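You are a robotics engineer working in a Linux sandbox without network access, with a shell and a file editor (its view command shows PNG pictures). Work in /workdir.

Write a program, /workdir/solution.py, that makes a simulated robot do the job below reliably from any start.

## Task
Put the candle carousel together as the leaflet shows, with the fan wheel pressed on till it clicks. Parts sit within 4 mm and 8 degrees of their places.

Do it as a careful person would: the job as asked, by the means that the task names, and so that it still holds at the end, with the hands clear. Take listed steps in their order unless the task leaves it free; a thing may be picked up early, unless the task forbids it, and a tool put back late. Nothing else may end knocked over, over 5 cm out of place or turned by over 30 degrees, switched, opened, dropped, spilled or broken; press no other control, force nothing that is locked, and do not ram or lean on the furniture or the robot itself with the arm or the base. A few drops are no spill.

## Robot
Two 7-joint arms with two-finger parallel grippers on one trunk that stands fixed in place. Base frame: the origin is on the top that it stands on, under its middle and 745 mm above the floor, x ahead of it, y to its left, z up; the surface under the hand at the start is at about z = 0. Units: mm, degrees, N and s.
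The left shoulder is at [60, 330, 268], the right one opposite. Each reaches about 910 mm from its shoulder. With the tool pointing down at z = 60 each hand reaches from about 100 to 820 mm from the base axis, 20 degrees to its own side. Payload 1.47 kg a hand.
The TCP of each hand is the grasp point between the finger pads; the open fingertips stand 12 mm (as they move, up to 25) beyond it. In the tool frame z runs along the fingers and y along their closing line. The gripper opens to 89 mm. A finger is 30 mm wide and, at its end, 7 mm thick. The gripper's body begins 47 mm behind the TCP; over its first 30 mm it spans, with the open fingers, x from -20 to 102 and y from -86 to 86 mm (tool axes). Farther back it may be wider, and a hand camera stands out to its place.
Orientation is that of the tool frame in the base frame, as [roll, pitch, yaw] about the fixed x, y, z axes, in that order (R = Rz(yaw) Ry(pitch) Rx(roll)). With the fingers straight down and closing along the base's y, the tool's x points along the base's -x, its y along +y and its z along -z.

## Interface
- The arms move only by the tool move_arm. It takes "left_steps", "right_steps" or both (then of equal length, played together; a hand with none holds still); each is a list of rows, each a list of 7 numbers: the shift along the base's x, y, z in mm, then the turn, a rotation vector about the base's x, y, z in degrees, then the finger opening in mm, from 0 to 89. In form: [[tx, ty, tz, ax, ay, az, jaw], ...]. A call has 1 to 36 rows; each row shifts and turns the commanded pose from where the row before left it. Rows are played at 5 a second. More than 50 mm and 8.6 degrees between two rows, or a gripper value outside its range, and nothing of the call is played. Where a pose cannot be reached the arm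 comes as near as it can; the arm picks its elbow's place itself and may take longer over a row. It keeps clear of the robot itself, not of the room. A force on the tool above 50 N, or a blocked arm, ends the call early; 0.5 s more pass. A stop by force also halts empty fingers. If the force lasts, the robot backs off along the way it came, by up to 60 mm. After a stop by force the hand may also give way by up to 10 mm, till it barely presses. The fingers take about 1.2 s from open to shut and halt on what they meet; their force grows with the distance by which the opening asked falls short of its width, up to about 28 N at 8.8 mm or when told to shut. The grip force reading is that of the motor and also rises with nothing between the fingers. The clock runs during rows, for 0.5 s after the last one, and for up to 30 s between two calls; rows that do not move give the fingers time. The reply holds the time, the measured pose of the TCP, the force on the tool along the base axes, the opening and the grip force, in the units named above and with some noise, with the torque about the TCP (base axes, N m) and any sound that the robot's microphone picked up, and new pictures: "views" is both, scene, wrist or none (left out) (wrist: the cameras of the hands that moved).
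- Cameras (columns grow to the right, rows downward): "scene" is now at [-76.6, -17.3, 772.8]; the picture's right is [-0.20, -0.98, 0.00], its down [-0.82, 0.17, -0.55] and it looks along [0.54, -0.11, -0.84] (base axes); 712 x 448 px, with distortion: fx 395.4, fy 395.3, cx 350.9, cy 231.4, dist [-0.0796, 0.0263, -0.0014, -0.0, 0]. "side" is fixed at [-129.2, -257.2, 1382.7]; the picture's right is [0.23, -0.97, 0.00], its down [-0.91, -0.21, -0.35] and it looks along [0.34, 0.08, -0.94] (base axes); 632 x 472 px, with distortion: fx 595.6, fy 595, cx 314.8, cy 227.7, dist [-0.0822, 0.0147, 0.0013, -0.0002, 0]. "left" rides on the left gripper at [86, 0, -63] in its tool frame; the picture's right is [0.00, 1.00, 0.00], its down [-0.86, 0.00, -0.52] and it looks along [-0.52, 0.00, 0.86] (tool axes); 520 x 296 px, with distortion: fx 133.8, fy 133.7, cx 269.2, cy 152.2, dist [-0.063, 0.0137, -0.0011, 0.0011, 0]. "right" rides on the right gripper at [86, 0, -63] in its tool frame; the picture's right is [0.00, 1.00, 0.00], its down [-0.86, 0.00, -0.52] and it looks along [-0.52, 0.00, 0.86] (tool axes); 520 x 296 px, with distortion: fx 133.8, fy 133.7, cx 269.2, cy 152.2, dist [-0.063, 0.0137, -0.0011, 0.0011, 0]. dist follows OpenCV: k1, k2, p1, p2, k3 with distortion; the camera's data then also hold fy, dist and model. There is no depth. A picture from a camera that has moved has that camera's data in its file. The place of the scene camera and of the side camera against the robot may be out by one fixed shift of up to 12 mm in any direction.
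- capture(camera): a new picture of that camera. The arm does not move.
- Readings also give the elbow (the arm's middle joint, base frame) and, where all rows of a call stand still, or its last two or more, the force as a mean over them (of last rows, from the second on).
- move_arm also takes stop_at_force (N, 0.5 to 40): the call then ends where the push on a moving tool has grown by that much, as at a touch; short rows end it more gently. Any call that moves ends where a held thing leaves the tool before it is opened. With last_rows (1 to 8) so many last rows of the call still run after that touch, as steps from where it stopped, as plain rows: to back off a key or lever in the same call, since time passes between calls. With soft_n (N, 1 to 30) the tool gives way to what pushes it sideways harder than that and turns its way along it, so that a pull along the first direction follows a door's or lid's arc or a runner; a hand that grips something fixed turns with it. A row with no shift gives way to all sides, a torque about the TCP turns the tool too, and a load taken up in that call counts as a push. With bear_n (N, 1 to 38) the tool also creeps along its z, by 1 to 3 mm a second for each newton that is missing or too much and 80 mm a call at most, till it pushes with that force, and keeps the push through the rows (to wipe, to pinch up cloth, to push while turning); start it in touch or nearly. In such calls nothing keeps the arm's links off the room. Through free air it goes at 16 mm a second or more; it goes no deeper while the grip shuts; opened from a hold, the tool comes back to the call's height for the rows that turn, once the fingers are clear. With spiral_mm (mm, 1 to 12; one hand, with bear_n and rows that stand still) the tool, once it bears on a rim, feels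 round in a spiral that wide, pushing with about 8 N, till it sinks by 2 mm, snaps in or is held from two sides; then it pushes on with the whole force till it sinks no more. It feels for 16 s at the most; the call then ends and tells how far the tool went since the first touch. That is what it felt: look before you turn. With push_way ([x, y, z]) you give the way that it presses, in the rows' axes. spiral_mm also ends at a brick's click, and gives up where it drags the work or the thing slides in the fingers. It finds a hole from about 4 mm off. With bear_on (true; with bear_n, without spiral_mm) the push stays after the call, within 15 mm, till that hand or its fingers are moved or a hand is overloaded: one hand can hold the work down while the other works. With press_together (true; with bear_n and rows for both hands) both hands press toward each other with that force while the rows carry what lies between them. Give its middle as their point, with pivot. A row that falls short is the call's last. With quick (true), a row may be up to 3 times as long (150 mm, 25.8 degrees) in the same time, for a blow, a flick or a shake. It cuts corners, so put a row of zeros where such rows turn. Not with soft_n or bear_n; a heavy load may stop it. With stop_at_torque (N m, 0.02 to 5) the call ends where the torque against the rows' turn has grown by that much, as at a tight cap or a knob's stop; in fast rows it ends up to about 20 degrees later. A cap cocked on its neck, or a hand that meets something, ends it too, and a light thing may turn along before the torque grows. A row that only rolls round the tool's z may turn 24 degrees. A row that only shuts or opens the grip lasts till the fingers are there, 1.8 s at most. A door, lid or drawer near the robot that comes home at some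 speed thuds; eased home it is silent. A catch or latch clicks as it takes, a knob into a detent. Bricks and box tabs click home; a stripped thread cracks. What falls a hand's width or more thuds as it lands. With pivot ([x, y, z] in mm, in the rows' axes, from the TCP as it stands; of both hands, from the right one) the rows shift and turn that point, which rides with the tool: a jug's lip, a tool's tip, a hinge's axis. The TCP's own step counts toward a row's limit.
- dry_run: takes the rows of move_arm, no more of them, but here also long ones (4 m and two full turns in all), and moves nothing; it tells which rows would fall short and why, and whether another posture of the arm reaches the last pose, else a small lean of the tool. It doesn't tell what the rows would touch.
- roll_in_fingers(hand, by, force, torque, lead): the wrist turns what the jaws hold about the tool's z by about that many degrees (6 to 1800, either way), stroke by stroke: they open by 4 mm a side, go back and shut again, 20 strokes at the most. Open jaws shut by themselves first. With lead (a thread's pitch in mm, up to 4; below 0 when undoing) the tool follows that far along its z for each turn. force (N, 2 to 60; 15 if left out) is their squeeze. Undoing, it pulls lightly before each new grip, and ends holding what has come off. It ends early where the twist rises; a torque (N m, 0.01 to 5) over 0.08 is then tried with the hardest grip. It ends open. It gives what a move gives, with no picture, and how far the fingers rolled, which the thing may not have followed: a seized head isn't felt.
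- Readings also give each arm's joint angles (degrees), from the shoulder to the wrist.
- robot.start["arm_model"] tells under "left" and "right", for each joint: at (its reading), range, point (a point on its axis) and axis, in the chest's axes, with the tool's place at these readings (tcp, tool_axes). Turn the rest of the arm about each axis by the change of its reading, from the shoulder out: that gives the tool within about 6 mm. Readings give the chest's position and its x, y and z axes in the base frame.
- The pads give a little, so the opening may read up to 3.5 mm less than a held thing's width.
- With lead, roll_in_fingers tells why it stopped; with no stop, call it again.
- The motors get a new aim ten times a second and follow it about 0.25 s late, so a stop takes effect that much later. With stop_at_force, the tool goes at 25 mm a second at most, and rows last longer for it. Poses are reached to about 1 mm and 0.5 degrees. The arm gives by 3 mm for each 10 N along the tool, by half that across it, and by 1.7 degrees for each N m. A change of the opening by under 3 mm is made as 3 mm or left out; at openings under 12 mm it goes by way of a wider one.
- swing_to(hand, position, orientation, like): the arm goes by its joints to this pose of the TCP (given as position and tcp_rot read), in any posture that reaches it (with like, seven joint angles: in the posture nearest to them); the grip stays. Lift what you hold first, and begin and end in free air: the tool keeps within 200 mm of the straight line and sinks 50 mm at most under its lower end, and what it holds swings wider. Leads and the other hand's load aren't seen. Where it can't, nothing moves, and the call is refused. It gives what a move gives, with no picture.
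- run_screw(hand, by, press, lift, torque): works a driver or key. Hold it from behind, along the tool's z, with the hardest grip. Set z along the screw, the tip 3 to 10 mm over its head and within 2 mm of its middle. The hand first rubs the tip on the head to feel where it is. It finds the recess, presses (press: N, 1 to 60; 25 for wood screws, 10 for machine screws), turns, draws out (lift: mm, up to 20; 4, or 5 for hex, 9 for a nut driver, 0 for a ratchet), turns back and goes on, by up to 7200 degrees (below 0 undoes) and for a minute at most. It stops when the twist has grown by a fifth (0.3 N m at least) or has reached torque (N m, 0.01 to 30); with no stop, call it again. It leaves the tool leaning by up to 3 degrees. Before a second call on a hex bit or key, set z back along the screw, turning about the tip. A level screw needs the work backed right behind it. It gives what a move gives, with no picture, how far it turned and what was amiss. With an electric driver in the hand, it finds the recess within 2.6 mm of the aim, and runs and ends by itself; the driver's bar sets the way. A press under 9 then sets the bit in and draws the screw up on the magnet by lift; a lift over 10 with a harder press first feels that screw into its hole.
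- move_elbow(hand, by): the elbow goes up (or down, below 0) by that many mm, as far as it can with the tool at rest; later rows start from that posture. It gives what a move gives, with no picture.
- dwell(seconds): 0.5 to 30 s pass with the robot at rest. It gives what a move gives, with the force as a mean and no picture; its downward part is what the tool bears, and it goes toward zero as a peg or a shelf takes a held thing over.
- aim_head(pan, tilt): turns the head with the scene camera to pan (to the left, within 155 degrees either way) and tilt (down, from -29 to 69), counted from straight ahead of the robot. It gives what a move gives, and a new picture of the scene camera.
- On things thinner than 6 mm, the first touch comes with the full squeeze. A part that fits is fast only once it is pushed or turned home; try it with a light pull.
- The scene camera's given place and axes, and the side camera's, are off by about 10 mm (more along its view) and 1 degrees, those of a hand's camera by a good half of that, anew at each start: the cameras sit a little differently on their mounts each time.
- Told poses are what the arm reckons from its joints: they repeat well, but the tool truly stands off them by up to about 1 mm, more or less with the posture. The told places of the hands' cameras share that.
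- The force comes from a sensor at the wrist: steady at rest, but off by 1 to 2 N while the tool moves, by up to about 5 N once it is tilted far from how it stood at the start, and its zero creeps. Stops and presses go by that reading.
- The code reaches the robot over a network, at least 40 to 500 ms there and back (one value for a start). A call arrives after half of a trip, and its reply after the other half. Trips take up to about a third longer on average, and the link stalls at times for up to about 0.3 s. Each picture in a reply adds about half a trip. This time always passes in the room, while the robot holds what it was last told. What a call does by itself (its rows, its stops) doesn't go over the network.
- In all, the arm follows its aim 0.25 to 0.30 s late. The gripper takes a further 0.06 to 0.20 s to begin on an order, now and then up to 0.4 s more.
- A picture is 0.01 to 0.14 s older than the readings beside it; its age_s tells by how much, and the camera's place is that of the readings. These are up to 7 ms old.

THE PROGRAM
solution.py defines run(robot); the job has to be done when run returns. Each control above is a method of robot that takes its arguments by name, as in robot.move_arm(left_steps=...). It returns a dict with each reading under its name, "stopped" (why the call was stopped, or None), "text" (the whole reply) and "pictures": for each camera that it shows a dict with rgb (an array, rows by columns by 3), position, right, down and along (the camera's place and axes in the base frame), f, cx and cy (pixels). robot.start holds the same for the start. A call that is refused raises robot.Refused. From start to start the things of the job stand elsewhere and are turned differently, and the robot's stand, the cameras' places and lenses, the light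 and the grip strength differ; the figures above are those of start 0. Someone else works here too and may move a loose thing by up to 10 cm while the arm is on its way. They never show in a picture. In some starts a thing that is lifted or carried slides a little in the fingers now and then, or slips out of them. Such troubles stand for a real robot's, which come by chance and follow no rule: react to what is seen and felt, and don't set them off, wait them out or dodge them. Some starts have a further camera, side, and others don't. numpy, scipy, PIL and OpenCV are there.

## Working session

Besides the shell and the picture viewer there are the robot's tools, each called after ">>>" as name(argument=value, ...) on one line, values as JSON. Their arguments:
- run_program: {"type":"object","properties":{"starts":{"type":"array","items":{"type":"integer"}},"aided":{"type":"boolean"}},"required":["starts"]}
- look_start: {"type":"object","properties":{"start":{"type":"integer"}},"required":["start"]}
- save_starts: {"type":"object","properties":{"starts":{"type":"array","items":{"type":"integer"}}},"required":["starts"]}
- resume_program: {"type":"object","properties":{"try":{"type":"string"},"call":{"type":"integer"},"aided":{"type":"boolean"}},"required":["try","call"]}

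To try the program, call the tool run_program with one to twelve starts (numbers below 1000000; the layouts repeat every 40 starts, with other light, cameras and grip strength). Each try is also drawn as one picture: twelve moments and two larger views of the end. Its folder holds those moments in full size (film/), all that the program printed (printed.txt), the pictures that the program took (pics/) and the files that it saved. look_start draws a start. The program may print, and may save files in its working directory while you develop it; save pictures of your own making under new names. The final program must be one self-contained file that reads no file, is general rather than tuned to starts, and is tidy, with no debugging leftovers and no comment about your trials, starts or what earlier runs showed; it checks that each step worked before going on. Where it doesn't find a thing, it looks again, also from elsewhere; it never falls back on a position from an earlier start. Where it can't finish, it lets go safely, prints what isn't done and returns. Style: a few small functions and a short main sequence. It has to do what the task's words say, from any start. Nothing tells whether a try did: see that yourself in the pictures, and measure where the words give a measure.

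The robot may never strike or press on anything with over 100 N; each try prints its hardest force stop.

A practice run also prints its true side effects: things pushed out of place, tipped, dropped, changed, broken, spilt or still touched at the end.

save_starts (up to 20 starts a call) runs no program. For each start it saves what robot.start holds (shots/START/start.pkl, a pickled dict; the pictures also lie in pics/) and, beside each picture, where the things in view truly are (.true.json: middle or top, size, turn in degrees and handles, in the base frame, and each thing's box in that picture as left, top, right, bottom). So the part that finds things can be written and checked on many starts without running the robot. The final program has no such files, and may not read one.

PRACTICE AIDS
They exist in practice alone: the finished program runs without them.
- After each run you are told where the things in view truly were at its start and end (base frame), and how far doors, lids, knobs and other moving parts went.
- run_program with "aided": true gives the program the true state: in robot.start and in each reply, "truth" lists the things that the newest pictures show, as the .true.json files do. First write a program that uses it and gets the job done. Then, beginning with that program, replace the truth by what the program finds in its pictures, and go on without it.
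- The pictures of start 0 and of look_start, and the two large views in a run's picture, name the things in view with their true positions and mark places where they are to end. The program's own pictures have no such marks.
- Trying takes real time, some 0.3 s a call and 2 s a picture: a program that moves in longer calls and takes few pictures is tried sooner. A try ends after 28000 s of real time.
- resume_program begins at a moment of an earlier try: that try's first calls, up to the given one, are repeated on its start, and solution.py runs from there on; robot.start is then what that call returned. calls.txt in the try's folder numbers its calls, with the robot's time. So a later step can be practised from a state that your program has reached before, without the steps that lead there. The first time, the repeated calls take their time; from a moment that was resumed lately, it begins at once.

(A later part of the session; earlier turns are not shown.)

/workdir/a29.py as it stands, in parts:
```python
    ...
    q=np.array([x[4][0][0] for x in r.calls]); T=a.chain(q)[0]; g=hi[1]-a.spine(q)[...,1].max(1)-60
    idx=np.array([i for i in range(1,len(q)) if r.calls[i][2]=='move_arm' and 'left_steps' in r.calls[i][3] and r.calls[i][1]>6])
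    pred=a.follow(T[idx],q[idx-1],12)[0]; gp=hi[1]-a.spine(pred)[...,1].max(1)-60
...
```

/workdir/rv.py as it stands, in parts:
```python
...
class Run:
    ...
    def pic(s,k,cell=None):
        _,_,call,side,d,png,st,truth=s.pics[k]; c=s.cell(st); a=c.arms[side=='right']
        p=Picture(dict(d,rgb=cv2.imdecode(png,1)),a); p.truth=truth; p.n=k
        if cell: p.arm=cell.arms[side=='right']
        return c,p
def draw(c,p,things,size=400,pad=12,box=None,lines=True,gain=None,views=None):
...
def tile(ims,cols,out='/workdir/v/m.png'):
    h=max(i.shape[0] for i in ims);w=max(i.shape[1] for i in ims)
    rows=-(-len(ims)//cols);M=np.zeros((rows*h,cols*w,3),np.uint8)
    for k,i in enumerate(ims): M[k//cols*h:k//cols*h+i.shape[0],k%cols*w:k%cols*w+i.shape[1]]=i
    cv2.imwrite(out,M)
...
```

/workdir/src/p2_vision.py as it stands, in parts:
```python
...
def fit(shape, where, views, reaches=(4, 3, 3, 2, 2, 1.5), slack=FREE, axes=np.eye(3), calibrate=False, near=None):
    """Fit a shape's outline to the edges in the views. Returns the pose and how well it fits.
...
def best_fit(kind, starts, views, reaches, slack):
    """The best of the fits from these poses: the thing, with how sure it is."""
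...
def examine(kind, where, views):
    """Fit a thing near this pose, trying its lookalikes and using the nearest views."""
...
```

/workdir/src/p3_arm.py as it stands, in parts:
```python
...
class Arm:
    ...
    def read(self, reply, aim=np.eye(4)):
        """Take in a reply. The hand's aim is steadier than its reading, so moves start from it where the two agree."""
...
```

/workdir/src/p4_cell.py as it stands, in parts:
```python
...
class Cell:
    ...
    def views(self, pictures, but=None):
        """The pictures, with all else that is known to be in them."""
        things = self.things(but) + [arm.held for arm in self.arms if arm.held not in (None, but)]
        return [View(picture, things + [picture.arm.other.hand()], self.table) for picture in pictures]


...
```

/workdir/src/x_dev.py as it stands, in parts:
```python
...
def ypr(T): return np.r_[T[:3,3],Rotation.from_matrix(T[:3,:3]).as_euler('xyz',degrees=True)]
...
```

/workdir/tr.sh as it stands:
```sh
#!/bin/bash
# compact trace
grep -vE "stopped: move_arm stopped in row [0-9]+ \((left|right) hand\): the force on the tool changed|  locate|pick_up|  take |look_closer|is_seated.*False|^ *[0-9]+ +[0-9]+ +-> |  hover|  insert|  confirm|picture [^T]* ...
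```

>>> run_program(starts=[259,257,574,263,264,265,266,267])

```text
start 259: the program ran to its end; ended at 1976 s after 896 calls; force stops 0; side effects: none; picture: runs/053_start259/film.png
truly, at the start (base frame, mm): carousel base middle [345.0, -60.0, 9.0], turned -90.0 degrees; red turntable middle [612.0, 247.0, 80.0], turned 83.0 degrees; wooden fir middle [339.0, 328.0, 31.0], turned 115.0 degrees; wooden snowman middle [486.0, 361.0, 11.0], turned 174.0 degrees; wooden bell middle [211.0, 156.0, 25.0], turned -161.0 degrees; turned post middle [493.0, 209.0, 71.0], turned -93.0 degrees; red candle middle [354.0, 97.0, 41.0], turned -93.0 degrees; turned post middle [466.0, 265.0, 71.0], turned -93.0 degrees; red candle middle [357.0, 156.0, 41.0], turned -93.0 degrees; turned post middle [428.0, 213.0, 71.0], turned -93.0 degrees; red candle middle [361.0, 216.0, 41.0], turned -93.0 degrees; green crown piece middle [347.0, -253.0, 31.0], turned -30.0 degrees; fan vane middle [340.0, -501.0, 9.0], turned -176.0 degrees; fan vane middle [575.0, -498.0, 9.0], turned -10.0 degrees; fan vane middle [388.0, -402.0, 29.0], turned 90.0 degrees; fan vane middle [622.0, -321.0, 9.0], turned -12.0 degrees
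truly, at the end (base frame, mm): carousel base middle [345.0, -60.0, 9.0], turned -90.0 degrees; red turntable middle [345.0, -60.0, 84.0], turned 28.0 degrees; wooden fir middle [360.0, -87.0, 56.0], turned 12.0 degrees; wooden snowman middle [361.0, -34.0, 53.0], turned 72.0 degrees; wooden bell middle [315.0, -59.0, 49.0], turned 85.0 degrees; turned post middle [313.0, -116.0, 68.0], turned -145.0 degrees; red candle middle [387.0, 12.0, 41.0], turned -109.0 degrees; turned post middle [313.0, -5.0, 68.0], turned 1.0 degrees; red candle middle [387.0, -132.0, 41.0], turned -99.0 degrees; turned post middle [409.0, -60.0, 68.0], turned -141.0 degrees; red candle middle [262.0, -60.0, 41.0], turned 135.0 degrees; green crown piece middle [338.0, -48.0, 123.0], turned 30.0 degrees; fan vane middle [345.0, 8.0, 181.0], turned 90.0 degrees; fan vane middle [345.0, -128.0, 181.0], turned -90.0 degrees; fan vane middle [287.0, -94.0, 181.0], turned -150.0 degrees; fan vane middle [286.0, -26.0, 181.0], turned 150.0 degrees
Trouble: no free way for the left hand
Trouble: the other hand cannot take the vane
The carousel is complete.
calls 896 pics 175 real 1176 cpu 141 built 19

start 257: the program ran to its end; ended at 1762 s after 895 calls; force stops 0; side effects: none; picture: runs/053_start257/film.png
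truly, at the start (base frame, mm): carousel base middle [307.0, -60.0, 9.0], turned -83.0 degrees; red turntable middle [470.0, 130.0, 87.0], turned -90.0 degrees; wooden fir middle [473.0, 357.0, 31.0], turned 53.0 degrees; wooden snowman middle [350.0, 355.0, 28.0], turned -76.0 degrees; wooden bell middle [512.0, 38.0, 25.0], turned 129.0 degrees; turned post middle [500.0, 225.0, 71.0], turned -90.0 degrees; red candle middle [368.0, 105.0, 41.0], turned -90.0 degrees; turned post middle [470.0, 280.0, 71.0], turned -90.0 degrees; red candle middle [368.0, 165.0, 41.0], turned -90.0 degrees; turned post middle [435.0, 225.0, 71.0], turned -90.0 degrees; red candle middle [368.0, 225.0, 41.0], turned -90.0 degrees; green crown piece middle [347.0, -253.0, 31.0], turned -30.0 degrees; fan vane middle [277.0, -389.0, 12.0], turned 177.0 degrees; fan vane middle [435.0, -508.0, 9.0], turned 147.0 degrees; fan vane middle [207.0, -485.0, 11.0], turned 165.0 degrees; fan vane middle [596.0, -442.0, 9.0], turned 51.0 degrees
truly, at the end (base frame, mm): carousel base middle [307.0, -60.0, 9.0], turned -83.0 degrees; red turntable middle [307.0, -60.0, 84.0], turned -84.0 degrees; wooden fir middle [326.0, -84.0, 56.0], turned -17.0 degrees; wooden snowman middle [320.0, -32.0, 53.0], turned -31.0 degrees; wooden bell middle [277.0, -63.0, 49.0], turned 88.0 degrees; turned post middle [370.0, -51.0, 68.0], turned -82.0 degrees; red candle middle [357.0, -126.0, 41.0], turned -92.0 degrees; turned post middle [268.0, -9.0, 68.0], turned 111.0 degrees; red candle middle [339.0, 17.0, 41.0], turned -96.0 degrees; turned post middle [282.0, -118.0, 68.0], turned 155.0 degrees; red candle middle [225.0, -71.0, 41.0], turned 136.0 degrees; green crown piece middle [299.0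, -49.0, 123.0], turned 37.0 degrees; fan vane middle [299.0, 8.0, 181.0], turned 97.0 degrees; fan vane middle [362.0, -19.0, 181.0], turned 37.0 degrees; fan vane middle [244.0, -34.0, 181.0], turned 157.0 degrees; fan vane middle [370.0, -86.0, 181.0], turned -23.0 degrees
The carousel is complete.
calls 895 pics 177 real 1117 cpu 139 built 19

start 574: the program ran to its end; ended at 1904 s after 897 calls; force stops 0; side effects: none; picture: runs/053_start574/film.png
truly, at the start (base frame, mm): carousel base middle [329.0, -59.0, 9.0], turned -179.0 degrees; red turntable middle [470.0, 130.0, 87.0], turned -90.0 degrees; wooden fir middle [148.0, 111.0, 11.0], turned 70.0 degrees; wooden snowman middle [493.0, 328.0, 28.0], turned 104.0 degrees; wooden bell middle [233.0, 164.0, 10.0], turned -93.0 degrees; turned post middle [500.0, 225.0, 71.0], turned -90.0 degrees; red candle middle [368.0, 105.0, 41.0], turned -90.0 degrees; turned post middle [470.0, 280.0, 71.0], turned -90.0 degrees; red candle middle [368.0, 165.0, 41.0], turned -90.0 degrees; turned post middle [435.0, 225.0, 71.0], turned -90.0 degrees; red candle middle [368.0, 225.0, 41.0], turned -90.0 degrees; green crown piece middle [347.0, -253.0, 31.0], turned -30.0 degrees; fan vane middle [333.0, -492.0, 9.0], turned 178.0 degrees; fan vane middle [211.0, -420.0, 9.0], turned 81.0 degrees; fan vane middle [388.0, -402.0, 29.0], turned 90.0 degrees; fan vane middle [432.0, -402.0, 29.0], turned 90.0 degrees
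truly, at the end (base frame, mm): carousel base middle [329.0, -59.0, 9.0], turned -179.0 degrees; red turntable middle [329.0, -60.0, 84.0], turned -59.0 degrees; wooden fir middle [356.0, -75.0, 56.0], turned 31.0 degrees; wooden snowman middle [329.0, -29.0, 53.0], turned 93.0 degrees; wooden bell middle [303.0, -75.0, 49.0], turned 136.0 degrees; turned post middle [384.0, -27.0, 68.0], turned -46.0 degrees; red candle middle [327.0, 24.0, 41.0], turned -69.0 degrees; turned post middle [273.0, -28.0, 68.0], turned 117.0 degrees; red candle middle [401.0, -100.0, 41.0], turned -65.0 degrees; turned post middle [330.0, -124.0, 68.0], turned -169.0 degrees; red candle middle [257.0, -102.0, 41.0], turned 163.0 degrees; green crown piece middle [317.0, -53.0, 123.0], turned 61.0 degrees; fan vane middle [362.0, 0.0, 181.0], turned 61.0 degrees; fan vane middle [295.0, -1.0, 181.0], turned 121.0 degrees; fan vane middle [296.0, -119.0, 181.0], turned -119.0 degrees; fan vane middle [261.0, -60.0, 181.0], turned -180.0 degrees
Trouble: the other hand cannot take the fir
Trouble: the other hand cannot take the finial
The carousel is complete.
calls 897 pics 180 real 1176 cpu 153 built 19

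start 263: the program ran to its end; ended at 1650 s after 837 calls; force stops 0; side effects: none; picture: runs/053_start263/film.png
truly, at the start (base frame, mm): carousel base middle [321.0, -44.0, 9.0], turned -91.0 degrees; red turntable middle [470.0, 130.0, 87.0], turned -90.0 degrees; wooden fir middle [505.0, -119.0, 31.0], turned 60.0 degrees; wooden snowman middle [229.0, 148.0, 28.0], turned 153.0 degrees; wooden bell middle [578.0, 284.0, 25.0], turned -136.0 degrees; turned post middle [500.0, 225.0, 71.0], turned -90.0 degrees; red candle middle [368.0, 105.0, 41.0], turned -90.0 degrees; turned post middle [470.0, 280.0, 71.0], turned -90.0 degrees; red candle middle [368.0, 165.0, 41.0], turned -90.0 degrees; turned post middle [435.0, 225.0, 71.0], turned -90.0 degrees; red candle middle [368.0, 225.0, 41.0], turned -90.0 degrees; green crown piece middle [329.0, -248.0, 31.0], turned -30.0 degrees; fan vane middle [282.0, -398.0, 29.0], turned 90.0 degrees; fan vane middle [352.0, -528.0, 9.0], turned -124.0 degrees; fan vane middle [208.0, -475.0, 8.0], turned -124.0 degrees; fan vane middle [414.0, -397.0, 29.0], turned 90.0 degrees
truly, at the end (base frame, mm): carousel base middle [321.0, -44.0, 9.0], turned -91.0 degrees; red turntable middle [321.0, -45.0, 84.0], turned -91.0 degrees; wooden fir middle [336.0, -71.0, 56.0], turned 154.0 degrees; wooden snowman middle [337.0, -18.0, 53.0], turned 140.0 degrees; wooden bell middle [290.0, -44.0, 49.0], turned -1.0 degrees; turned post middle [288.0, -99.0, 68.0], turned -147.0 degrees; red candle middle [364.0, 27.0, 41.0], turned -99.0 degrees; turned post middle [290.0, 12.0, 68.0], turned -36.0 degrees; red candle middle [361.0, -117.0, 41.0], turned -109.0 degrees; turned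 post middle [385.0, -46.0, 68.0], turned -144.0 degrees; red candle middle [238.0, -43.0, 41.0], turned 134.0 degrees; green crown piece middle [315.0, -32.0, 123.0], turned 29.0 degrees; fan vane middle [262.0, -78.0, 181.0], turned -151.0 degrees; fan vane middle [380.0, -79.0, 181.0], turned -30.0 degrees; fan vane middle [380.0, -11.0, 181.0], turned 29.0 degrees; fan vane middle [320.0, -113.0, 181.0], turned -91.0 degrees
Trouble: the vane slipped out
Trouble: the vane is not where it was
The carousel is complete.
calls 837 pics 172 real 1043 cpu 126 built 19

start 264: the program ran to its end; ended at 2168 s after 1245 calls; force stops 0; side effects: none; picture: runs/053_start264/film.png
truly, at the start (base frame, mm): carousel base middle [300.0, -97.0, 9.0], turned -90.0 degrees; red turntable middle [420.0, 80.0, 87.0], turned -90.0 degrees; wooden fir middle [224.0, 281.0, 31.0], turned 100.0 degrees; wooden snowman middle [188.0, 115.0, 28.0], turned 54.0 degrees; wooden bell middle [207.0, 183.0, 25.0], turned 66.0 degrees; turned post middle [450.0, 175.0, 71.0], turned -90.0 degrees; red candle middle [318.0, 55.0, 41.0], turned -90.0 degrees; turned post middle [420.0, 230.0, 71.0], turned -90.0 degrees; red candle middle [318.0, 115.0, 41.0], turned -90.0 degrees; turned post middle [385.0, 175.0, 71.0], turned -90.0 degrees; red candle middle [318.0, 175.0, 41.0], turned -90.0 degrees; green crown piece middle [297.0, -303.0, 31.0], turned -30.0 degrees; fan vane middle [204.0, -553.0, 11.0], turned -1.0 degrees; fan vane middle [294.0, -452.0, 29.0], turned 90.0 degrees; fan vane middle [338.0, -452.0, 29.0], turned 90.0 degrees; fan vane middle [382.0, -452.0, 29.0], turned 90.0 degrees
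truly, at the end (base frame, mm): carousel base middle [296.0, -107.0, 9.0], turned -87.0 degrees; red turntable middle [297.0, -107.0, 84.0], turned -91.0 degrees; wooden fir middle [311.0, -134.0, 56.0], turned 114.0 degrees; wooden snowman middle [313.0, -80.0, 53.0], turned 45.0 degrees; wooden bell middle [266.0, -106.0, 49.0], turned -26.0 degrees; turned post middle [266.0, -162.0, 68.0], turned -135.0 degrees; red candle middle [342.0, -177.0, 41.0], turned 109.0 degrees; turned post middle [258.0, -57.0, 69.0], turned -116.0 degrees; red candle middle [213.0, -112.0, 41.0], turned 169.0 degrees; turned post middle [361.0, -106.0, 68.0], turned -138.0 degrees; red candle middle [282.0, 356.0, 7.0], turned 15.0 degrees; green crown piece middle [312.0, -107.0, 123.0], turned -92.0 degrees; fan vane middle [204.0, -553.0, 11.0], turned -1.0 degrees; fan vane middle [294.0, -452.0, 29.0], turned 90.0 degrees; fan vane middle [338.0, -452.0, 29.0], turned 90.0 degrees; fan vane middle [382.0, -452.0, 29.0], turned 90.0 degrees
Trouble: the base is not seen in its place
Trouble: the candle slipped out
Trouble: no free way for the left hand
Trouble: the left hand did not get to its place
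Trouble: the base is not seen in its place
Trouble: the base is not seen in its place
Trouble: the base is not seen in its place
Trouble: the left hand did not get to its place
Trouble: the candle does not go in
Trouble: the base is not seen in its place
Trouble: the left hand did not get to its place
Trouble: the left hand did not get to its place
Trouble: the base is not seen in its place
Trouble: the left hand did not get to its place
Trouble: the base is not seen in its place
Trouble: the left hand did not get to its place
Trouble: the base is not seen in its place
Trouble: the base is not seen in its place
Trouble: the left hand did not get to its place
Trouble: no free way for the right hand
Not done: candle, wheel, vane, finial
calls 1245 pics 203 real 1335 cpu 154 built 10

start 265: the program ran to its end; ended at 1563 s after 812 calls; force stops 0; side effects: none; picture: runs/053_start265/film.png
truly, at the start (base frame, mm): carousel base middle [362.0, -115.0, 9.0], turned -91.0 degrees; red turntable middle [227.0, 61.0, 76.0], turned 98.0 degrees; wooden fir middle [325.0, 322.0, 31.0], turned 17.0 degrees; wooden snowman middle [229.0, 216.0, 28.0], turned -65.0 degrees; wooden bell middle [269.0, 294.0, 10.0], turned 163.0 degrees; turned post middle [491.0, 184.0, 71.0], turned -89.0 degrees; red candle middle [362.0, 61.0, 41.0], turned -89.0 degrees; turned post middle [460.0, 238.0, 71.0], turned -89.0 degrees; red candle middle [361.0, 121.0, 41.0], turned -89.0 degrees; turned post middle [426.0, 183.0, 71.0], turned -89.0 degrees; red candle middle [359.0, 181.0, 41.0], turned -89.0 degrees; green crown piece middle [347.0, -303.0, 31.0], turned -30.0 degrees; fan vane middle [300.0, -452.0, 29.0], turned 90.0 degrees; fan vane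 middle [344.0, -452.0, 29.0], turned 90.0 degrees; fan vane middle [616.0, -485.0, 9.0], turned -23.0 degrees; fan vane middle [201.0, -489.0, 9.0], turned -158.0 degrees
truly, at the end (base frame, mm): carousel base middle [362.0, -115.0, 9.0], turned -91.0 degrees; red turntable middle [362.0, -114.0, 84.0], turned 28.0 degrees; wooden fir middle [376.0, -141.0, 56.0], turned -136.0 degrees; wooden snowman middle [378.0, -88.0, 53.0], turned 53.0 degrees; wooden bell middle [331.0, -114.0, 49.0], turned -76.0 degrees; turned post middle [328.0, -169.0, 68.0], turned -148.0 degrees; red candle middle [401.0, -188.0, 41.0], turned -92.0 degrees; turned post middle [331.0, -59.0, 68.0], turned 18.0 degrees; red candle middle [404.0, -44.0, 41.0], turned -102.0 degrees; turned post middle [426.0, -116.0, 68.0], turned -154.0 degrees; red candle middle [278.0, -113.0, 41.0], turned 139.0 degrees; green crown piece middle [376.0, -116.0, 123.0], turned -91.0 degrees; fan vane middle [360.0, -182.0, 181.0], turned -91.0 degrees; fan vane middle [302.0, -147.0, 181.0], turned -151.0 degrees; fan vane middle [422.0, -82.0, 181.0], turned 28.0 degrees; fan vane middle [363.0, -47.0, 181.0], turned 89.0 degrees
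Trouble: the fir slipped out
The carousel is complete.
calls 812 pics 173 real 970 cpu 115 built 19

start 266: the program ran to its end; ended at 1520 s after 783 calls; force stops 0; side effects: none; picture: runs/053_start266/film.png
truly, at the start (base frame, mm): carousel base middle [345.0, -10.0, 9.0], turned -90.0 degrees; red turntable middle [470.0, 180.0, 87.0], turned -90.0 degrees; wooden fir middle [219.0, 234.0, 31.0], turned -53.0 degrees; wooden snowman middle [475.0, 392.0, 28.0], turned 31.0 degrees; wooden bell middle [207.0, -32.0, 25.0], turned 55.0 degrees; turned post middle [500.0, 275.0, 71.0], turned -90.0 degrees; red candle middle [368.0, 155.0, 41.0], turned -90.0 degrees; turned post middle [470.0, 330.0, 71.0], turned -90.0 degrees; red candle middle [368.0, 215.0, 41.0], turned -90.0 degrees; turned post middle [435.0, 275.0, 71.0], turned -90.0 degrees; red candle middle [368.0, 275.0, 41.0], turned -90.0 degrees; green crown piece middle [303.0, -230.0, 31.0], turned -38.0 degrees; fan vane middle [235.0, -371.0, 29.0], turned 82.0 degrees; fan vane middle [279.0, -378.0, 29.0], turned 82.0 degrees; fan vane middle [322.0, -384.0, 29.0], turned 82.0 degrees; fan vane middle [366.0, -390.0, 29.0], turned 82.0 degrees
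truly, at the end (base frame, mm): carousel base middle [345.0, -10.0, 9.0], turned -90.0 degrees; red turntable middle [345.0, -11.0, 84.0], turned -89.0 degrees; wooden fir middle [361.0, -37.0, 56.0], turned -59.0 degrees; wooden snowman middle [360.0, 16.0, 53.0], turned 69.0 degrees; wooden bell middle [315.0, -11.0, 49.0], turned -16.0 degrees; turned post middle [313.0, -66.0, 68.0], turned -139.0 degrees; red candle middle [387.0, 62.0, 41.0], turned -91.0 degrees; turned post middle [313.0, 45.0, 68.0], turned -40.0 degrees; red candle middle [386.0, -82.0, 41.0], turned -104.0 degrees; turned post middle [409.0, -11.0, 68.0], turned -146.0 degrees; red candle middle [262.0, -11.0, 41.0], turned 125.0 degrees; green crown piece middle [359.0, -10.0, 123.0], turned -90.0 degrees; fan vane middle [286.0, 23.0, 181.0], turned 151.0 degrees; fan vane middle [287.0, -45.0, 181.0], turned -150.0 degrees; fan vane middle [346.0, -79.0, 181.0], turned -89.0 degrees; fan vane middle [405.0, -44.0, 181.0], turned -30.0 degrees
Trouble: the other hand cannot take the vane
The carousel is complete.
calls 783 pics 163 real 995 cpu 123 built 19

start 267: the program ran to its end; ended at 1857 s after 859 calls; force stops 0; side effects: none; picture: runs/053_start267/film.png
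truly, at the start (base frame, mm): carousel base middle [336.0, -56.0, 9.0], turned -88.0 degrees; red turntable middle [454.0, 125.0, 87.0], turned -91.0 degrees; wooden fir middle [273.0, 331.0, 31.0], turned -102.0 degrees; wooden snowman middle [417.0, 377.0, 28.0], turned 99.0 degrees; wooden bell middle [403.0, 350.0, 10.0], turned -147.0 degrees; turned post middle [485.0, 220.0, 71.0], turned -91.0 degrees; red candle middle [351.0, 102.0, 41.0], turned -91.0 degrees; turned post middle [456.0, 275.0, 71.0], turned -91.0 degrees; red candle middle [352.0, 162.0, 41.0], turned -91.0 degrees; turned post middle [420.0, 221.0, 71.0], turned -91.0 degrees; red candle middle [353.0, 222.0, 41.0], turned -91.0 degrees; green crown piece middle [347.0, -253.0, 31.0], turned -30.0 degrees; fan vane middle [426.0, -503.0, 9.0], turned 157.0 degrees; fan vane middle [309.0, -526.0, 9.0], turned -93.0 degrees; fan vane middle [206.0, -423.0, 9.0], turned 125.0 degrees; fan vane middle [432.0, -402.0, 29.0], turned 90.0 degrees
truly, at the end (base frame, mm): carousel base middle [337.0, -56.0, 9.0], turned -88.0 degrees; red turntable middle [337.0, -56.0, 84.0], turned -89.0 degrees; wooden fir middle [352.0, -82.0, 56.0], turned 149.0 degrees; wooden snowman middle [352.0, -29.0, 53.0], turned 113.0 degrees; wooden bell middle [306.0, -56.0, 49.0], turned -147.0 degrees; turned post middle [306.0, -112.0, 68.0], turned -140.0 degrees; red candle middle [375.0, 18.0, 41.0], turned -101.0 degrees; turned post middle [303.0, -1.0, 68.0], turned -42.0 degrees; red candle middle [380.0, -126.0, 41.0], turned -97.0 degrees; turned post middle [400.0, -54.0, 68.0], turned -141.0 degrees; red candle middle [253.0, -58.0, 41.0], turned 145.0 degrees; green crown piece middle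 [330.0, -44.0, 123.0], turned 32.0 degrees; fan vane middle [395.0, -20.0, 181.0], turned 31.0 degrees; fan vane middle [397.0, -88.0, 181.0], turned -28.0 degrees; fan vane middle [277.0, -23.0, 181.0], turned 151.0 degrees; fan vane middle [279.0, -92.0, 181.0], turned -148.0 degrees
Trouble: the bell slipped out
Trouble: the left hand was held up: stopped (left hand): the held thing left the tool; the commanded pose is now the measured one
The carousel is complete.
calls 859 pics 177 real 1138 cpu 125 built 19
```

```bash
cd /workdir; export OMP_NUM_THREADS=1; grep -l leant runs/053*/trace.txt; ./tr.sh 053_start264 | sed -n '/mount post/,$p' | grep -vE "measure_held|picture" | head -130 | cut -c1-140
```

```text
 207 343 mount post
 218 351 seen post[384.8 174.4 7.5 0. 0. -44.6] s0.60
 218 351 recognise post [384.7 174.5 9.1 0.3 0.2 -49.4] -> post[384.8 174.4 7.5 0. 0. -44.6] s0.60
 218 352 plan -> cost 0.5 w18 tip[-1.9 0. 95.2] z[-0.2 0. -1. ] lean 10 L
 223 356 fit take [-0.3 1.4 0. 0. 0. 0. ] 0.32
 226 359 hold L w17.7 [0.2 -1.4 0. -11.4 0. -63.2] 
 231 367 watchers L R
 233 369 carousel by base [-1.3 0.1 0.2]
 233 369 fit register [0.6 0.1 0. 0. 0. 0. ] 0.39
 233 369 fit register [-0.1 0.9 0. 0. 0. 0. ] 0.50
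 233 369 hold L w17.7 [0.2 0.6 0.7 0.1 0.2 0. ] 
 235 374 lower -> 0.30
 239 377 carousel by base [-0.2 0.3 0. ]
 239 377 seen post[364.1 -96.1 5.1 0. 0. -25.5] s0.32
 239 377 recognise post [364.8 -96.3 4.2 0. 0.1 -30.1] -> post[364.2 -96.4 4.5 0. 0. 0.1] s0.33
 239 377 SEATED
 239 377 mount post
 247 384 seen post[450.1 175.3 7.6 0. 0. -101.9] s0.64
 247 384 recognise post [450.5 175.8 8.4 0. 0.6 -104.2] -> post[450.1 175.3 7.6 0. 0. -101.9] s0.64
 247 384 plan -> cost 0.4 w18 tip[-1.9 0. 95.2] z[-0.2 0. -1. ] lean 10 L
 252 388 fit take [0.3 0.4 0. 0. 0. 0. ] 0.30
 255 391 hold L w17.7 [-0. 0.5 0. -11.3 0. -63.9] 
 260 399 watchers L R
 262 401 carousel by base [1.1 0.1 0.2]
 262 401 fit register [0.1 0.5 0. 0. 0. 0. ] 0.45
 262 401 fit register [0.2 0.6 0. 0. 0. 0. ] 0.38
 262 401 hold L w17.7 [-0. 0.5 0.1 0.1 0.3 0. ] 
 264 406 lower -> 0.48
 268 410 carousel by base [0. 1.1 0.4]
 268 410 seen post[269.6 -152.5 5.3 0. 0. -95.4] s0.40
 268 410 recognise post [269.5 -151.6 5. 0.1 0. -90. ] -> post[269.1 -151.6 4.5 0. 0. -120.5] s0.38
 268 410 SEATED
 268 410 mount post
 277 417 seen post[420.2 230.8 6.5 0. 0. 91.4] s0.68
 277 417 recognise post [420.1 230.4 7. 0.2 0.1 77.8] -> post[420.2 230.8 6.5 0. 0. 91.4] s0.68
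 277 417 plan -> cost 0.9 w18 tip[-1.9 0. 95.2] z[-0.2 0. -1. ] lean 10 L
 280 419 fit take [-0.8 0.1 0. 0. 0. 0.1] 0.35
 283 422 hold L w17.7 [-0.8 0.1 0.1 17.6 0.2 100.8] 
 288 429 watchers L R
 290 432 carousel by base [-0.1 -1.4 0. ]
 290 432 fit register [-0.1 0.3 0. 0. 0. 0. ] 0.51
 290 432 fit register [-0.2 0.2 0. 0. 0. 0. ] 0.49
 290 432 hold L w17.7 [0.8 0.2 0.3 0.1 0.1 0. ] 
 292 437 lower -> 0.25
 296 440 carousel by base [-0.2 0. 0.2]
 296 440 seen post[270.9 -41.4 5.8 0. 0. -35.5] s0.38
 296 440 recognise post [269.7 -41.1 4.3 0.1 0.1 -30.5] -> post[269.8 -41.1 4.5 0. 0. 119.7] s0.44
 296 440 SEATED
 296 440 mount crown
 304 446 seen crown[289.7 -315. 35.9 0. 0. -59.9] s0.85
 304 446 recognise crown [289.6 -315.1 37.3 0.8 0.1 -59.9] -> crown[289.7 -315. 35.9 0. 0. -59.9] s0.85
 304 447 plan -> cost 1.8 w24 tip[40. 0. -6.7] z[0. 0. -1.] lean 0 L
 310 451 fit take [0.9 0.1 0.3 0. 0. 0.1] 0.52
 313 453 hold L w24.0 [-19.9 -12. 0.3 0.2 0.2 120.1] 
 319 461 watchers L R
 321 463 carousel by base [-0.1 0.3 0.3]
 321 463 fit register [0.6 0.2 0. 0. 0. 0. ] 0.58
 321 463 fit register [-0.8 0.3 0. 0. 0. 0. ] 0.56
 321 464 hold L w24.0 [0.4 0.7 0.6 0.1 0.5 0.5] 
 324 475 lower -> 0.43
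 328 478 carousel by base [0.2 0.4 0.2]
 328 478 seen crown[301.6 -96.9 127. 0. 0. 119.9] s0.52
 328 478 recognise crown [300.9 -97.4 128.4 0.1 0.2 120. ] -> crown[301.6 -97.2 127.9 0.1 0. 0.2] s0.47
 328 478 SEATED
 328 478 mount candle
 338 487 seen candle[307.2 51.8 3.9 -11. -3.6 -92. ] s0.62
 338 487 recognise candle [318.4 55.4 4.7 0. 0.5 -81.2] -> candle[307.2 51.8 3.9 -11. -3.6 -92. ] s0.62
 338 489 plan -> cost 0.7 w14 tip[-1.3 0. 48.6] z[-0.2 0. -1. ] lean 13 R
 345 495 fit take [-1.2 -1.1 0. 0. 0. 0. ] 0.29
 348 498 hold R w14.7 [-0.3 -1.6 0.3 25.1 -1.7 144.7] 
 354 509 watchers R L
 356 512 fit register [0. 0. 0. 0. 0. 0.] 0.07
 356 512 fit register [0.1 0. 0. 0. 0. 0. ] 0.12
 356 512 !! hover the base is not seen in its place
 356 512 !! mount the base is not seen in its place
 356 512 mount candle
 363 523 watchers R L
 365 525 carousel by base [-4.9 -7.7 3.5]
 365 525 fit register [0.6 -1.2 0. 0. 0. 0. ] 0.42
 365 525 fit register [0.6 0.5 0. 0. 0. 0. ] 0.16
 365 525 hold R w13.5 [-4.3 0. 0.2 0.1 -14.5 0. ] 
 372 533 watchers R L
 374 536 fit register [0.1 0.5 0. 0. 0. 0. ] 0.39
 374 536 fit register [0.6 0.2 0. 0. 0. 0. ] 0.15
 374 536 hold R w13.5 [1.2 0.5 0.8 0.1 0.6 0. ] 
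 377 544 SHORT R [0.3 0.4 -11.3 0.1 0.2 0. ] [30.7 -11.5 0.8 157.4 -6.8 34.9 93.7]
 377 544 lower-> 0.39
 381 548 seen candle[342. -175.8 0.5 0. 0. -56.8] s0.52
 381 548 recognise candle [342.6 -172.4 3.6 0. 0. -56.7] -> candle[341.8 -174.5 4. 0. 0. -56.7] s0.53
 381 548 SEATED
 381 548 mount candle
 391 555 seen candle[321.3 118.4 5.5 0. 0. -169.2] s-0.80
 391 555 recognise candle [318.6 115.5 4.8 0.4 0. -169.2] -> candle[321.3 118.4 5.5 0. 0. -169.2] s-0.80
 391 556 find candle vane-> candle[341.8 98.8 26.2 -4.6 3.1 14.3] s0.46
 391 556 seen candle[341.8 98.8 26.2 -4.6 3.1 14.3] s0.46
 398 561 seen candle[341.8 98.5 25.8 -5.6 1.6 5.5] s0.58
 398 561 recognise candle [341.8 98.8 26.2 -4.6 3.1 14.3] -> candle[341.8 98.5 25.8 -5.6 1.6 5.5] s0.58
 398 562 plan -> cost 0.6 w14 tip[-2.6 0. 49. ] z[-0.3 0. 0.9] lean 16 R
 404 567 fit take [-0.5 0.6 0. 0. 0. 0. ] 0.46
 407 569 hold R w14.1 [0.2 0.8 0. 20.7 0. 57. ] 
 410 573 stopped: swing_to stopped (right hand): the held thing left the tool; the commanded pose is now the measured one
 410 573 heard: thud
 410 573 !! travel the candle slipped out
 410 573 !! hover the candle slipped out
 410 573 !! mount the candle slipped out
 410 573 mount candle
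 418 579 seen candle[320.4 174.4 1.6 0. 0. 92.2] s-0.77
 418 579 recognise candle [320.4 174.1 1.5 -2.1 0.8 92.1] -> candle[320.4 174.4 1.6 0. 0. 92.2] s-0.77
 418 579 find candle vane-> candle[310.9 81.7 37.4 -83.4 52.6 -169.7] s0.50
 418 579 seen candle[310.9 81.7 37.4 -83.4 52.6 -169.7] s0.50
 424 583 seen candle[310.4 82.4 37.6 -82.4 47.8 -165.9] s0.61
 424 583 recognise candle [310.9 81.7 37.4 -83.4 52.6 -169.7] -> candle[310.4 82.4 37.6 -82.4 47.8 -165.9] s0.61
 424 587 plan -> cost 3.7 w14 tip[4.8 0. 19.1] z[1. 0. 0.2] lean 5 L
 428 591 SHORT L [2.5 -2.6 5.8 0.4 0.5 0. ] [52.2 -5.1 -3.9 142.3 -4.3 46.3 -30.1]
 428 591 !! travel no free way for the left hand
 428 591 !! take no free way for the left hand
 428 591 shove candle[310.4 82.4 37.6 -82.4 47.8 -165.9] s0.61
 430 596 SHORT L [-3.7 1.8 -6.3 0.7 0.9 0. ] [52.2 -5.6 -3.8 142.3 -4.1 47.4 -30.1]
 433 598 push L candle[310.4 82.4 37.6 -82.4 47.8 -165.9] s0.61 [303.6 52.3 68.2 155. 9.3 132.9]
 436 602 !! mount no free way for the left hand
 436 602 mount candle
 445 608 seen candle[330.5 -8.4 0.6 0. 0. 43.4] s-0.51
 445 608 recognise candle [331.6 -7.2 0.1 0.6 0.6 43.3] -> candle[330.5 -8.4 0.6 0. 0. 43.4] s-0.51
 445 609 find candle vane-> candle[302.4 21.5 37.7 -43.4 26.6 -27.9] s0.37
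 445 609 seen candle[302.4 21.5 37.7 -43.4 26.6 -27.9] s0.37
 451 613 seen candle[303.7 28.4 33.3 -35.8 24.2 -29.9] s-0.22
 451 613 recognise candle [302.4 21.5 37.7 -43.4 26.6 -27.9] -> candle[303.7 28.4 33.3 -35.8 24.2 -29.9] s-0.22
 451 614 find candle vane-> candle[336.5 42. 16.8 -5. -7.6 -87.9] s0.46
 451 614 seen candle[336.5 42. 16.8 -5. -7.6 -87.9] s0.46
 451 615 plan -> cost 0.9 w14 tip[-2.6 0. 49. ] z[-0.3 0. 0.9] lean 13 L
```

```bash
cd /workdir; export OMP_NUM_THREADS=1; cat > a57.py <<'E'
from rv import *
r=Run('053_start264')
for c in r.calls:
    if 327<=c[1]<=357:
        k=c[3]; side='left' if 'left_steps' in k or k.get('hand')=='left' else 'right'; a=c[4][side=='right']
        print(c[1],c[2],side,np.round(a[0]),np.round(a[1]),np.round(a[2]),c[5] or '',c[6] or '')
ks=[k for k,p in r.pics.items() if 320<=p[2]<=400]
ims=[]
for k in ks[:12]:
    c,p=r.pic(k); im=p.rgb[::-1,::-1,::-1].astype(float); im=(255*(im*235/np.percentile(im,99.5)/255).clip(0,1)**.8).astype(np.uint8).copy(); cv2.putText(im,'%d c%d %s'%(k,r.pics[k][2],r.pics[k][3]),(3,14),0,.5,(255,255,255)); ims.append(im)
tile(ims,3)
E
python a57.py
```

```text
327 move_arm left [ 56.  -1.   4. 126.  -0.  55.   1.] [281. -62. 183.] [-180.    0.  -60.]  
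328 move_arm right [-21. -42.  -0. 143.  41.  97.  68.] [ 310. -248.  339.] [180.  45. -90.]  
329 swing_to right [-45. -32.  -0. 118.  -0.  94. -45.] [ 270. -543.  400.] [180.   0.   0.]  
330 move_arm left [ 53.  -8.   1. 133.   0.  55.  -6.] [304.  -2. 183.] [-180.    0.  -60.]  
331 swing_to left [ 41.   5.  -7. 128.  26.  68.  39.] [320.  45. 134.] [-180.   30.   19.]  
332 move_arm left [ 41.   4.  -7. 130.  26.  68.  38.] [320.  56. 134.] [-180.   30.   19.]  
333 move_arm left [ 41.   4.  -7. 129.  26.  68.  38.] [321.  56. 134.] [-180.   30.   19.]  
334 move_arm left [ 40.  -1.  -7. 126.  24.  75.  42.] [320.  56. 184.] [180.  30.  19.]  
335 swing_to left [ 52. -10.  -5. 137.  -8.  64. -16.] [316.  87. 164.] [-178.   12.  -68.]  
336 swing_to left [ 60. -18.   1. 147. -38.  52. -75.] [316.  54. 183.] [ 180.   30. -161.]  
337 move_arm left [ 58. -11.   2. 150. -44.  45. -68.] [316.  54. 134.] [ 180.   30. -161.]  
338 move_arm left [ 58. -12.   2. 150. -44.  45. -68.] [316.  54. 134.] [ 180.   30. -161.]  
339 swing_to left [ 30. -30.   1. 138. -22.  73. -33.] [377. 229. 281.] [-163.   13.  -69.]  
340 swing_to left [  3. -49.   0. 127.   0. 102.   3.] [270. 317. 400.] [-180.   -0.    0.]  
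341 swing_to right [-11. -16.  -0. 115.  -1.  85. -52.] [ 432. -407.  334.] [-177.    3.   41.]  
342 swing_to right [ 17.   1.   6. 112.  -1.  75. -58.] [ 468. -161.  242.] [-173.    5.   82.]  
343 swing_to right [ 56.  18.   2. 109.  -2.  66. -64.] [327.  70. 131.] [-169.    7.  122.]  
344 move_arm right [ 56.  18.   2. 109.  -2.  66. -64.] [326.  70. 130.] [-169.    7.  123.]  
345 move_arm right [ 56.  18.   2. 109.  -2.  66. -64.] [326.  70. 130.] [-169.    7.  123.]  
346 move_arm right [ 55.  19.   2. 112.  -2.  63. -64.] [322.  65. 109.] [-169.    7.  122.]  
347 move_arm right [ 55.  20.   2. 115.  -3.  58. -63.] [319.  57.  76.] [-169.    7.  123.]  
348 move_arm right [ 55.  20.   2. 115.  -3.  57. -63.] [320.  58.  78.] [-169.    7.  122.]  
349 move_arm right [ 55.  16.   2. 113.  -3.  64. -63.] [318.  57. 122.] [-169.    7.  122.]  
350 move_arm right [ 54.  13.   3. 108.  -2.  73. -64.] [319.  57. 174.] [-168.    7.  122.]  
351 swing_to right [ 51.   1.  -3. 123.  -2.  65. -10.] [346. -21. 177.] [180.   9.  59.]  
352 move_arm right [ 50.   7.  -2. 128.  -3.  56. -10.] [347. -25. 114.] [179.  10.  60.]  
353 swing_to left [ 11. -45.   1. 146.  30.  74.  42.] [313. 163. 305.] [156.  17.  33.]  
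354 swing_to left [ 19. -41.   3. 167.  61.  46.  80.] [320. 116. 203.] [-180.   45.  100.]  
355 move_arm right [ 50.   7.  -2. 128.  -3.  56. -10.] [347. -25. 114.] [179.  10.  60.]  
356 move_arm left [ 19. -41.   3. 167.  61.  46.  80.] [320. 116. 203.] [-180.   45.  100.]  
357 swing_to left [ 11. -45.   2. 147.  31.  74.  42.] [313. 164. 305.] [156.  17.  34.]  
```

View /workdir/v/m.png

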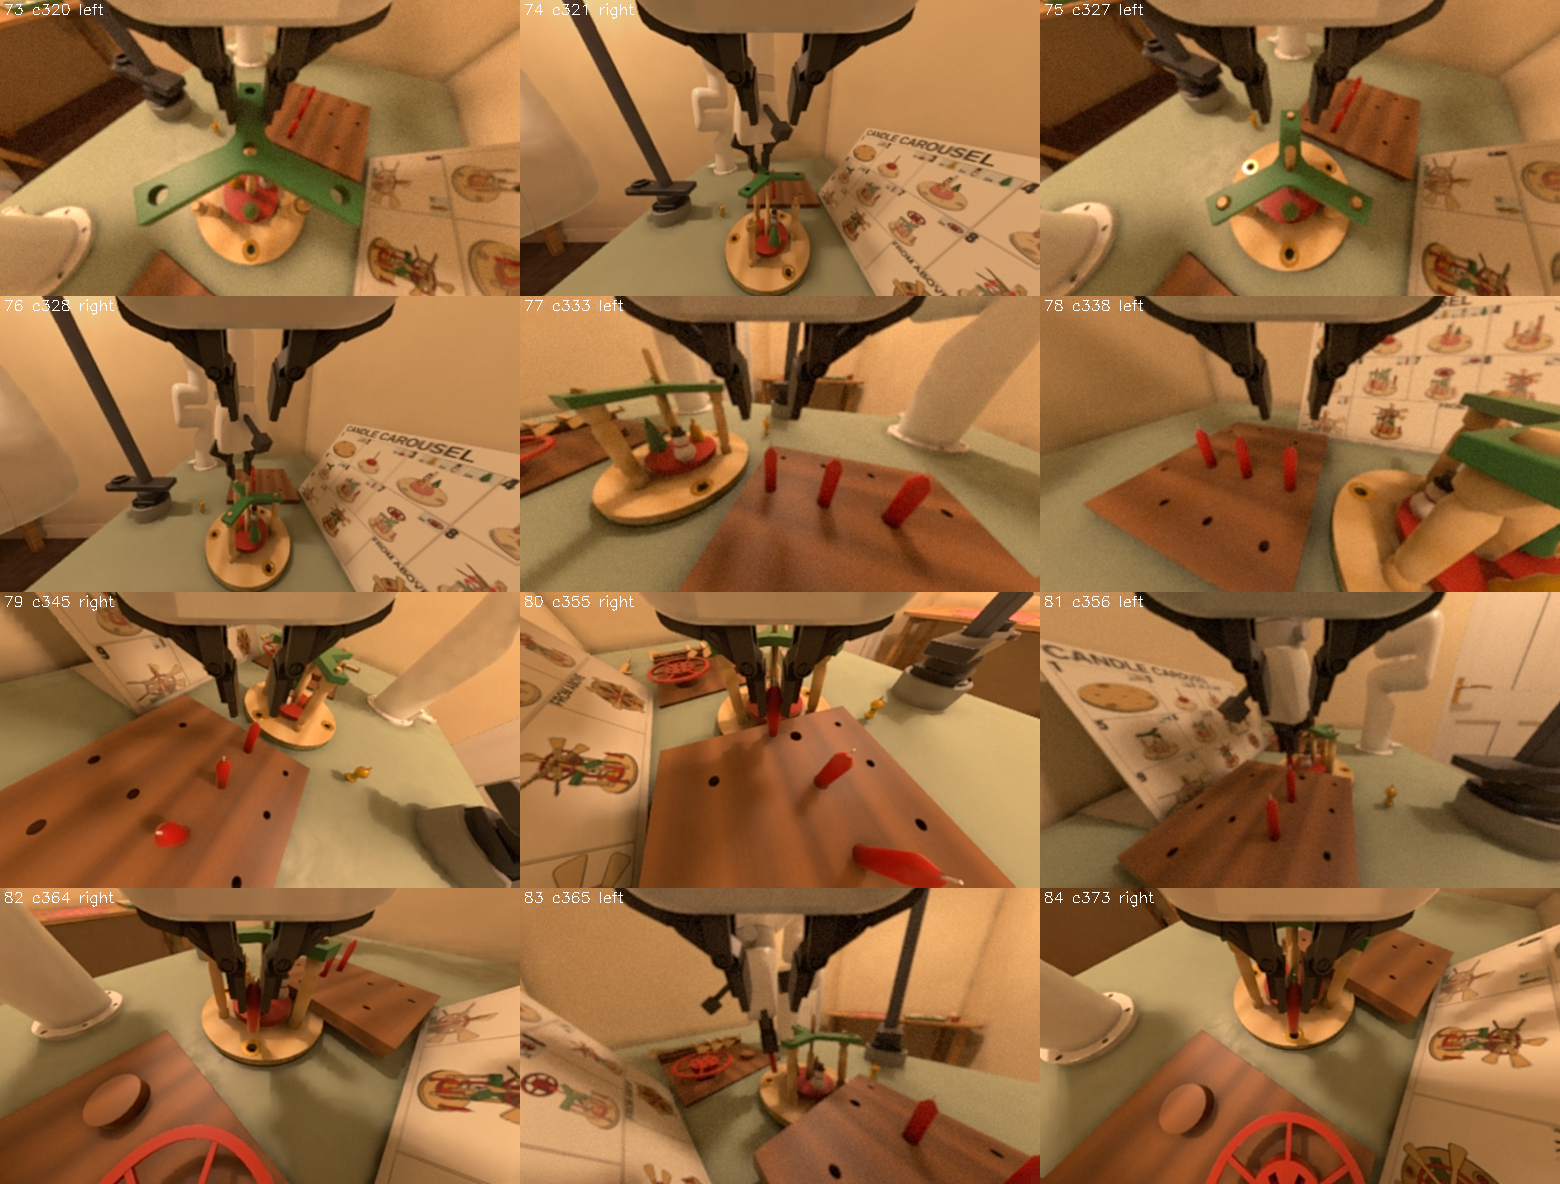

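```bash
cd /workdir; export OMP_NUM_THREADS=1; cat > a58.py <<'E'
from rv import *
import glob,re
r=Run('053_start264')
c,p=r.pic(78); pics=[r.pic(k,c)[1] for k in(77,78)]
own=[t for t in c.loose if t.kind=='candle'][0]; print(ypr(own.pose)); views=c.views(pics,own)
e=examine('candle',own.pose,views); print(ypr(e.pose),e.sure)
up=best_fit('candle',[own.pose],views,(3,2,1.5,1.5),(30,30,30,.01,.01,30)); print(ypr(up.pose),up.sure)
for T in(e.pose,up.pose,own.pose): print([round(fit(e.shape,T,[v],(1.5,),(.01,)*6)[1],2) for v in views])
c.loose.remove(own)
ims=[draw(c,p,[t],330,pad=14) for t in(e,up) for p in pics]; tile(ims,4)
for f in sorted(glob.glob('runs/03[5-9]_*/trace.txt')+glob.glob('runs/0[45]*/trace.txt')):
    L=open(f).read().split('\n')
    for l in L:
        m=re.match(r'\s*(\d+)\s+\d+\s+pick_up (\w+)\[([^]]*)\] s(\S+)',l)
        if m:
            v=np.array(m.group(3).split(),float); t=np.degrees(np.arccos(np.cos(np.radians(v[3]))*np.cos(np.radians(v[4]))))
            if 1<t<30 and m.group(2) not in('vane',): print(f[5:-10],m.group(1),m.group(2),v[:3],'tilt %.0f'%t,m.group(4))
E
python a58.py
```

```text
[318.4  55.4   4.7  -0.    0.5 -81.2]
[307.2  51.8   3.9 -11.   -3.6 -92. ] 0.5881993486234646
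[320.   56.1   2.6  -0.    0.5 -81.1] 0.6863329460629266
[np.float64(0.59), np.float64(0.5)]
[np.float64(0.61), np.float64(0.48)]
[np.float64(0.49), np.float64(0.49)]
036_start205 77 turntable [219.7 110.8   2.6] tilt 23 0.60
037_start210 335 crown [ 223.3 -170.8   13.8] tilt 5 0.84
041_start224 341 crown [ 294.9 -281.2   32.9] tilt 19 0.79
041_start225 78 turntable [253.1  69.    0.2] tilt 20 0.57
041_start228 78 turntable [381.7 344.8   1.1] tilt 20 0.62
041_start229 357 candle [358.1 100.3   3.8] tilt 11 0.66
045_start245 81 turntable [219.7 111.4   3.3] tilt 23 0.56
046_start260 122 turntable [248.4 494.   -0.2] tilt 21 0.44
053_start264 338 candle [307.2  51.8   3.9] tilt 12 0.62
053_start264 398 candle [341.8  98.5  25.8] tilt 6 0.58
053_start264 451 candle [336.5  42.   16.8] tilt 9 0.46
053_start265 76 turntable [253.1  68.1   0.3] tilt 20 0.64
```

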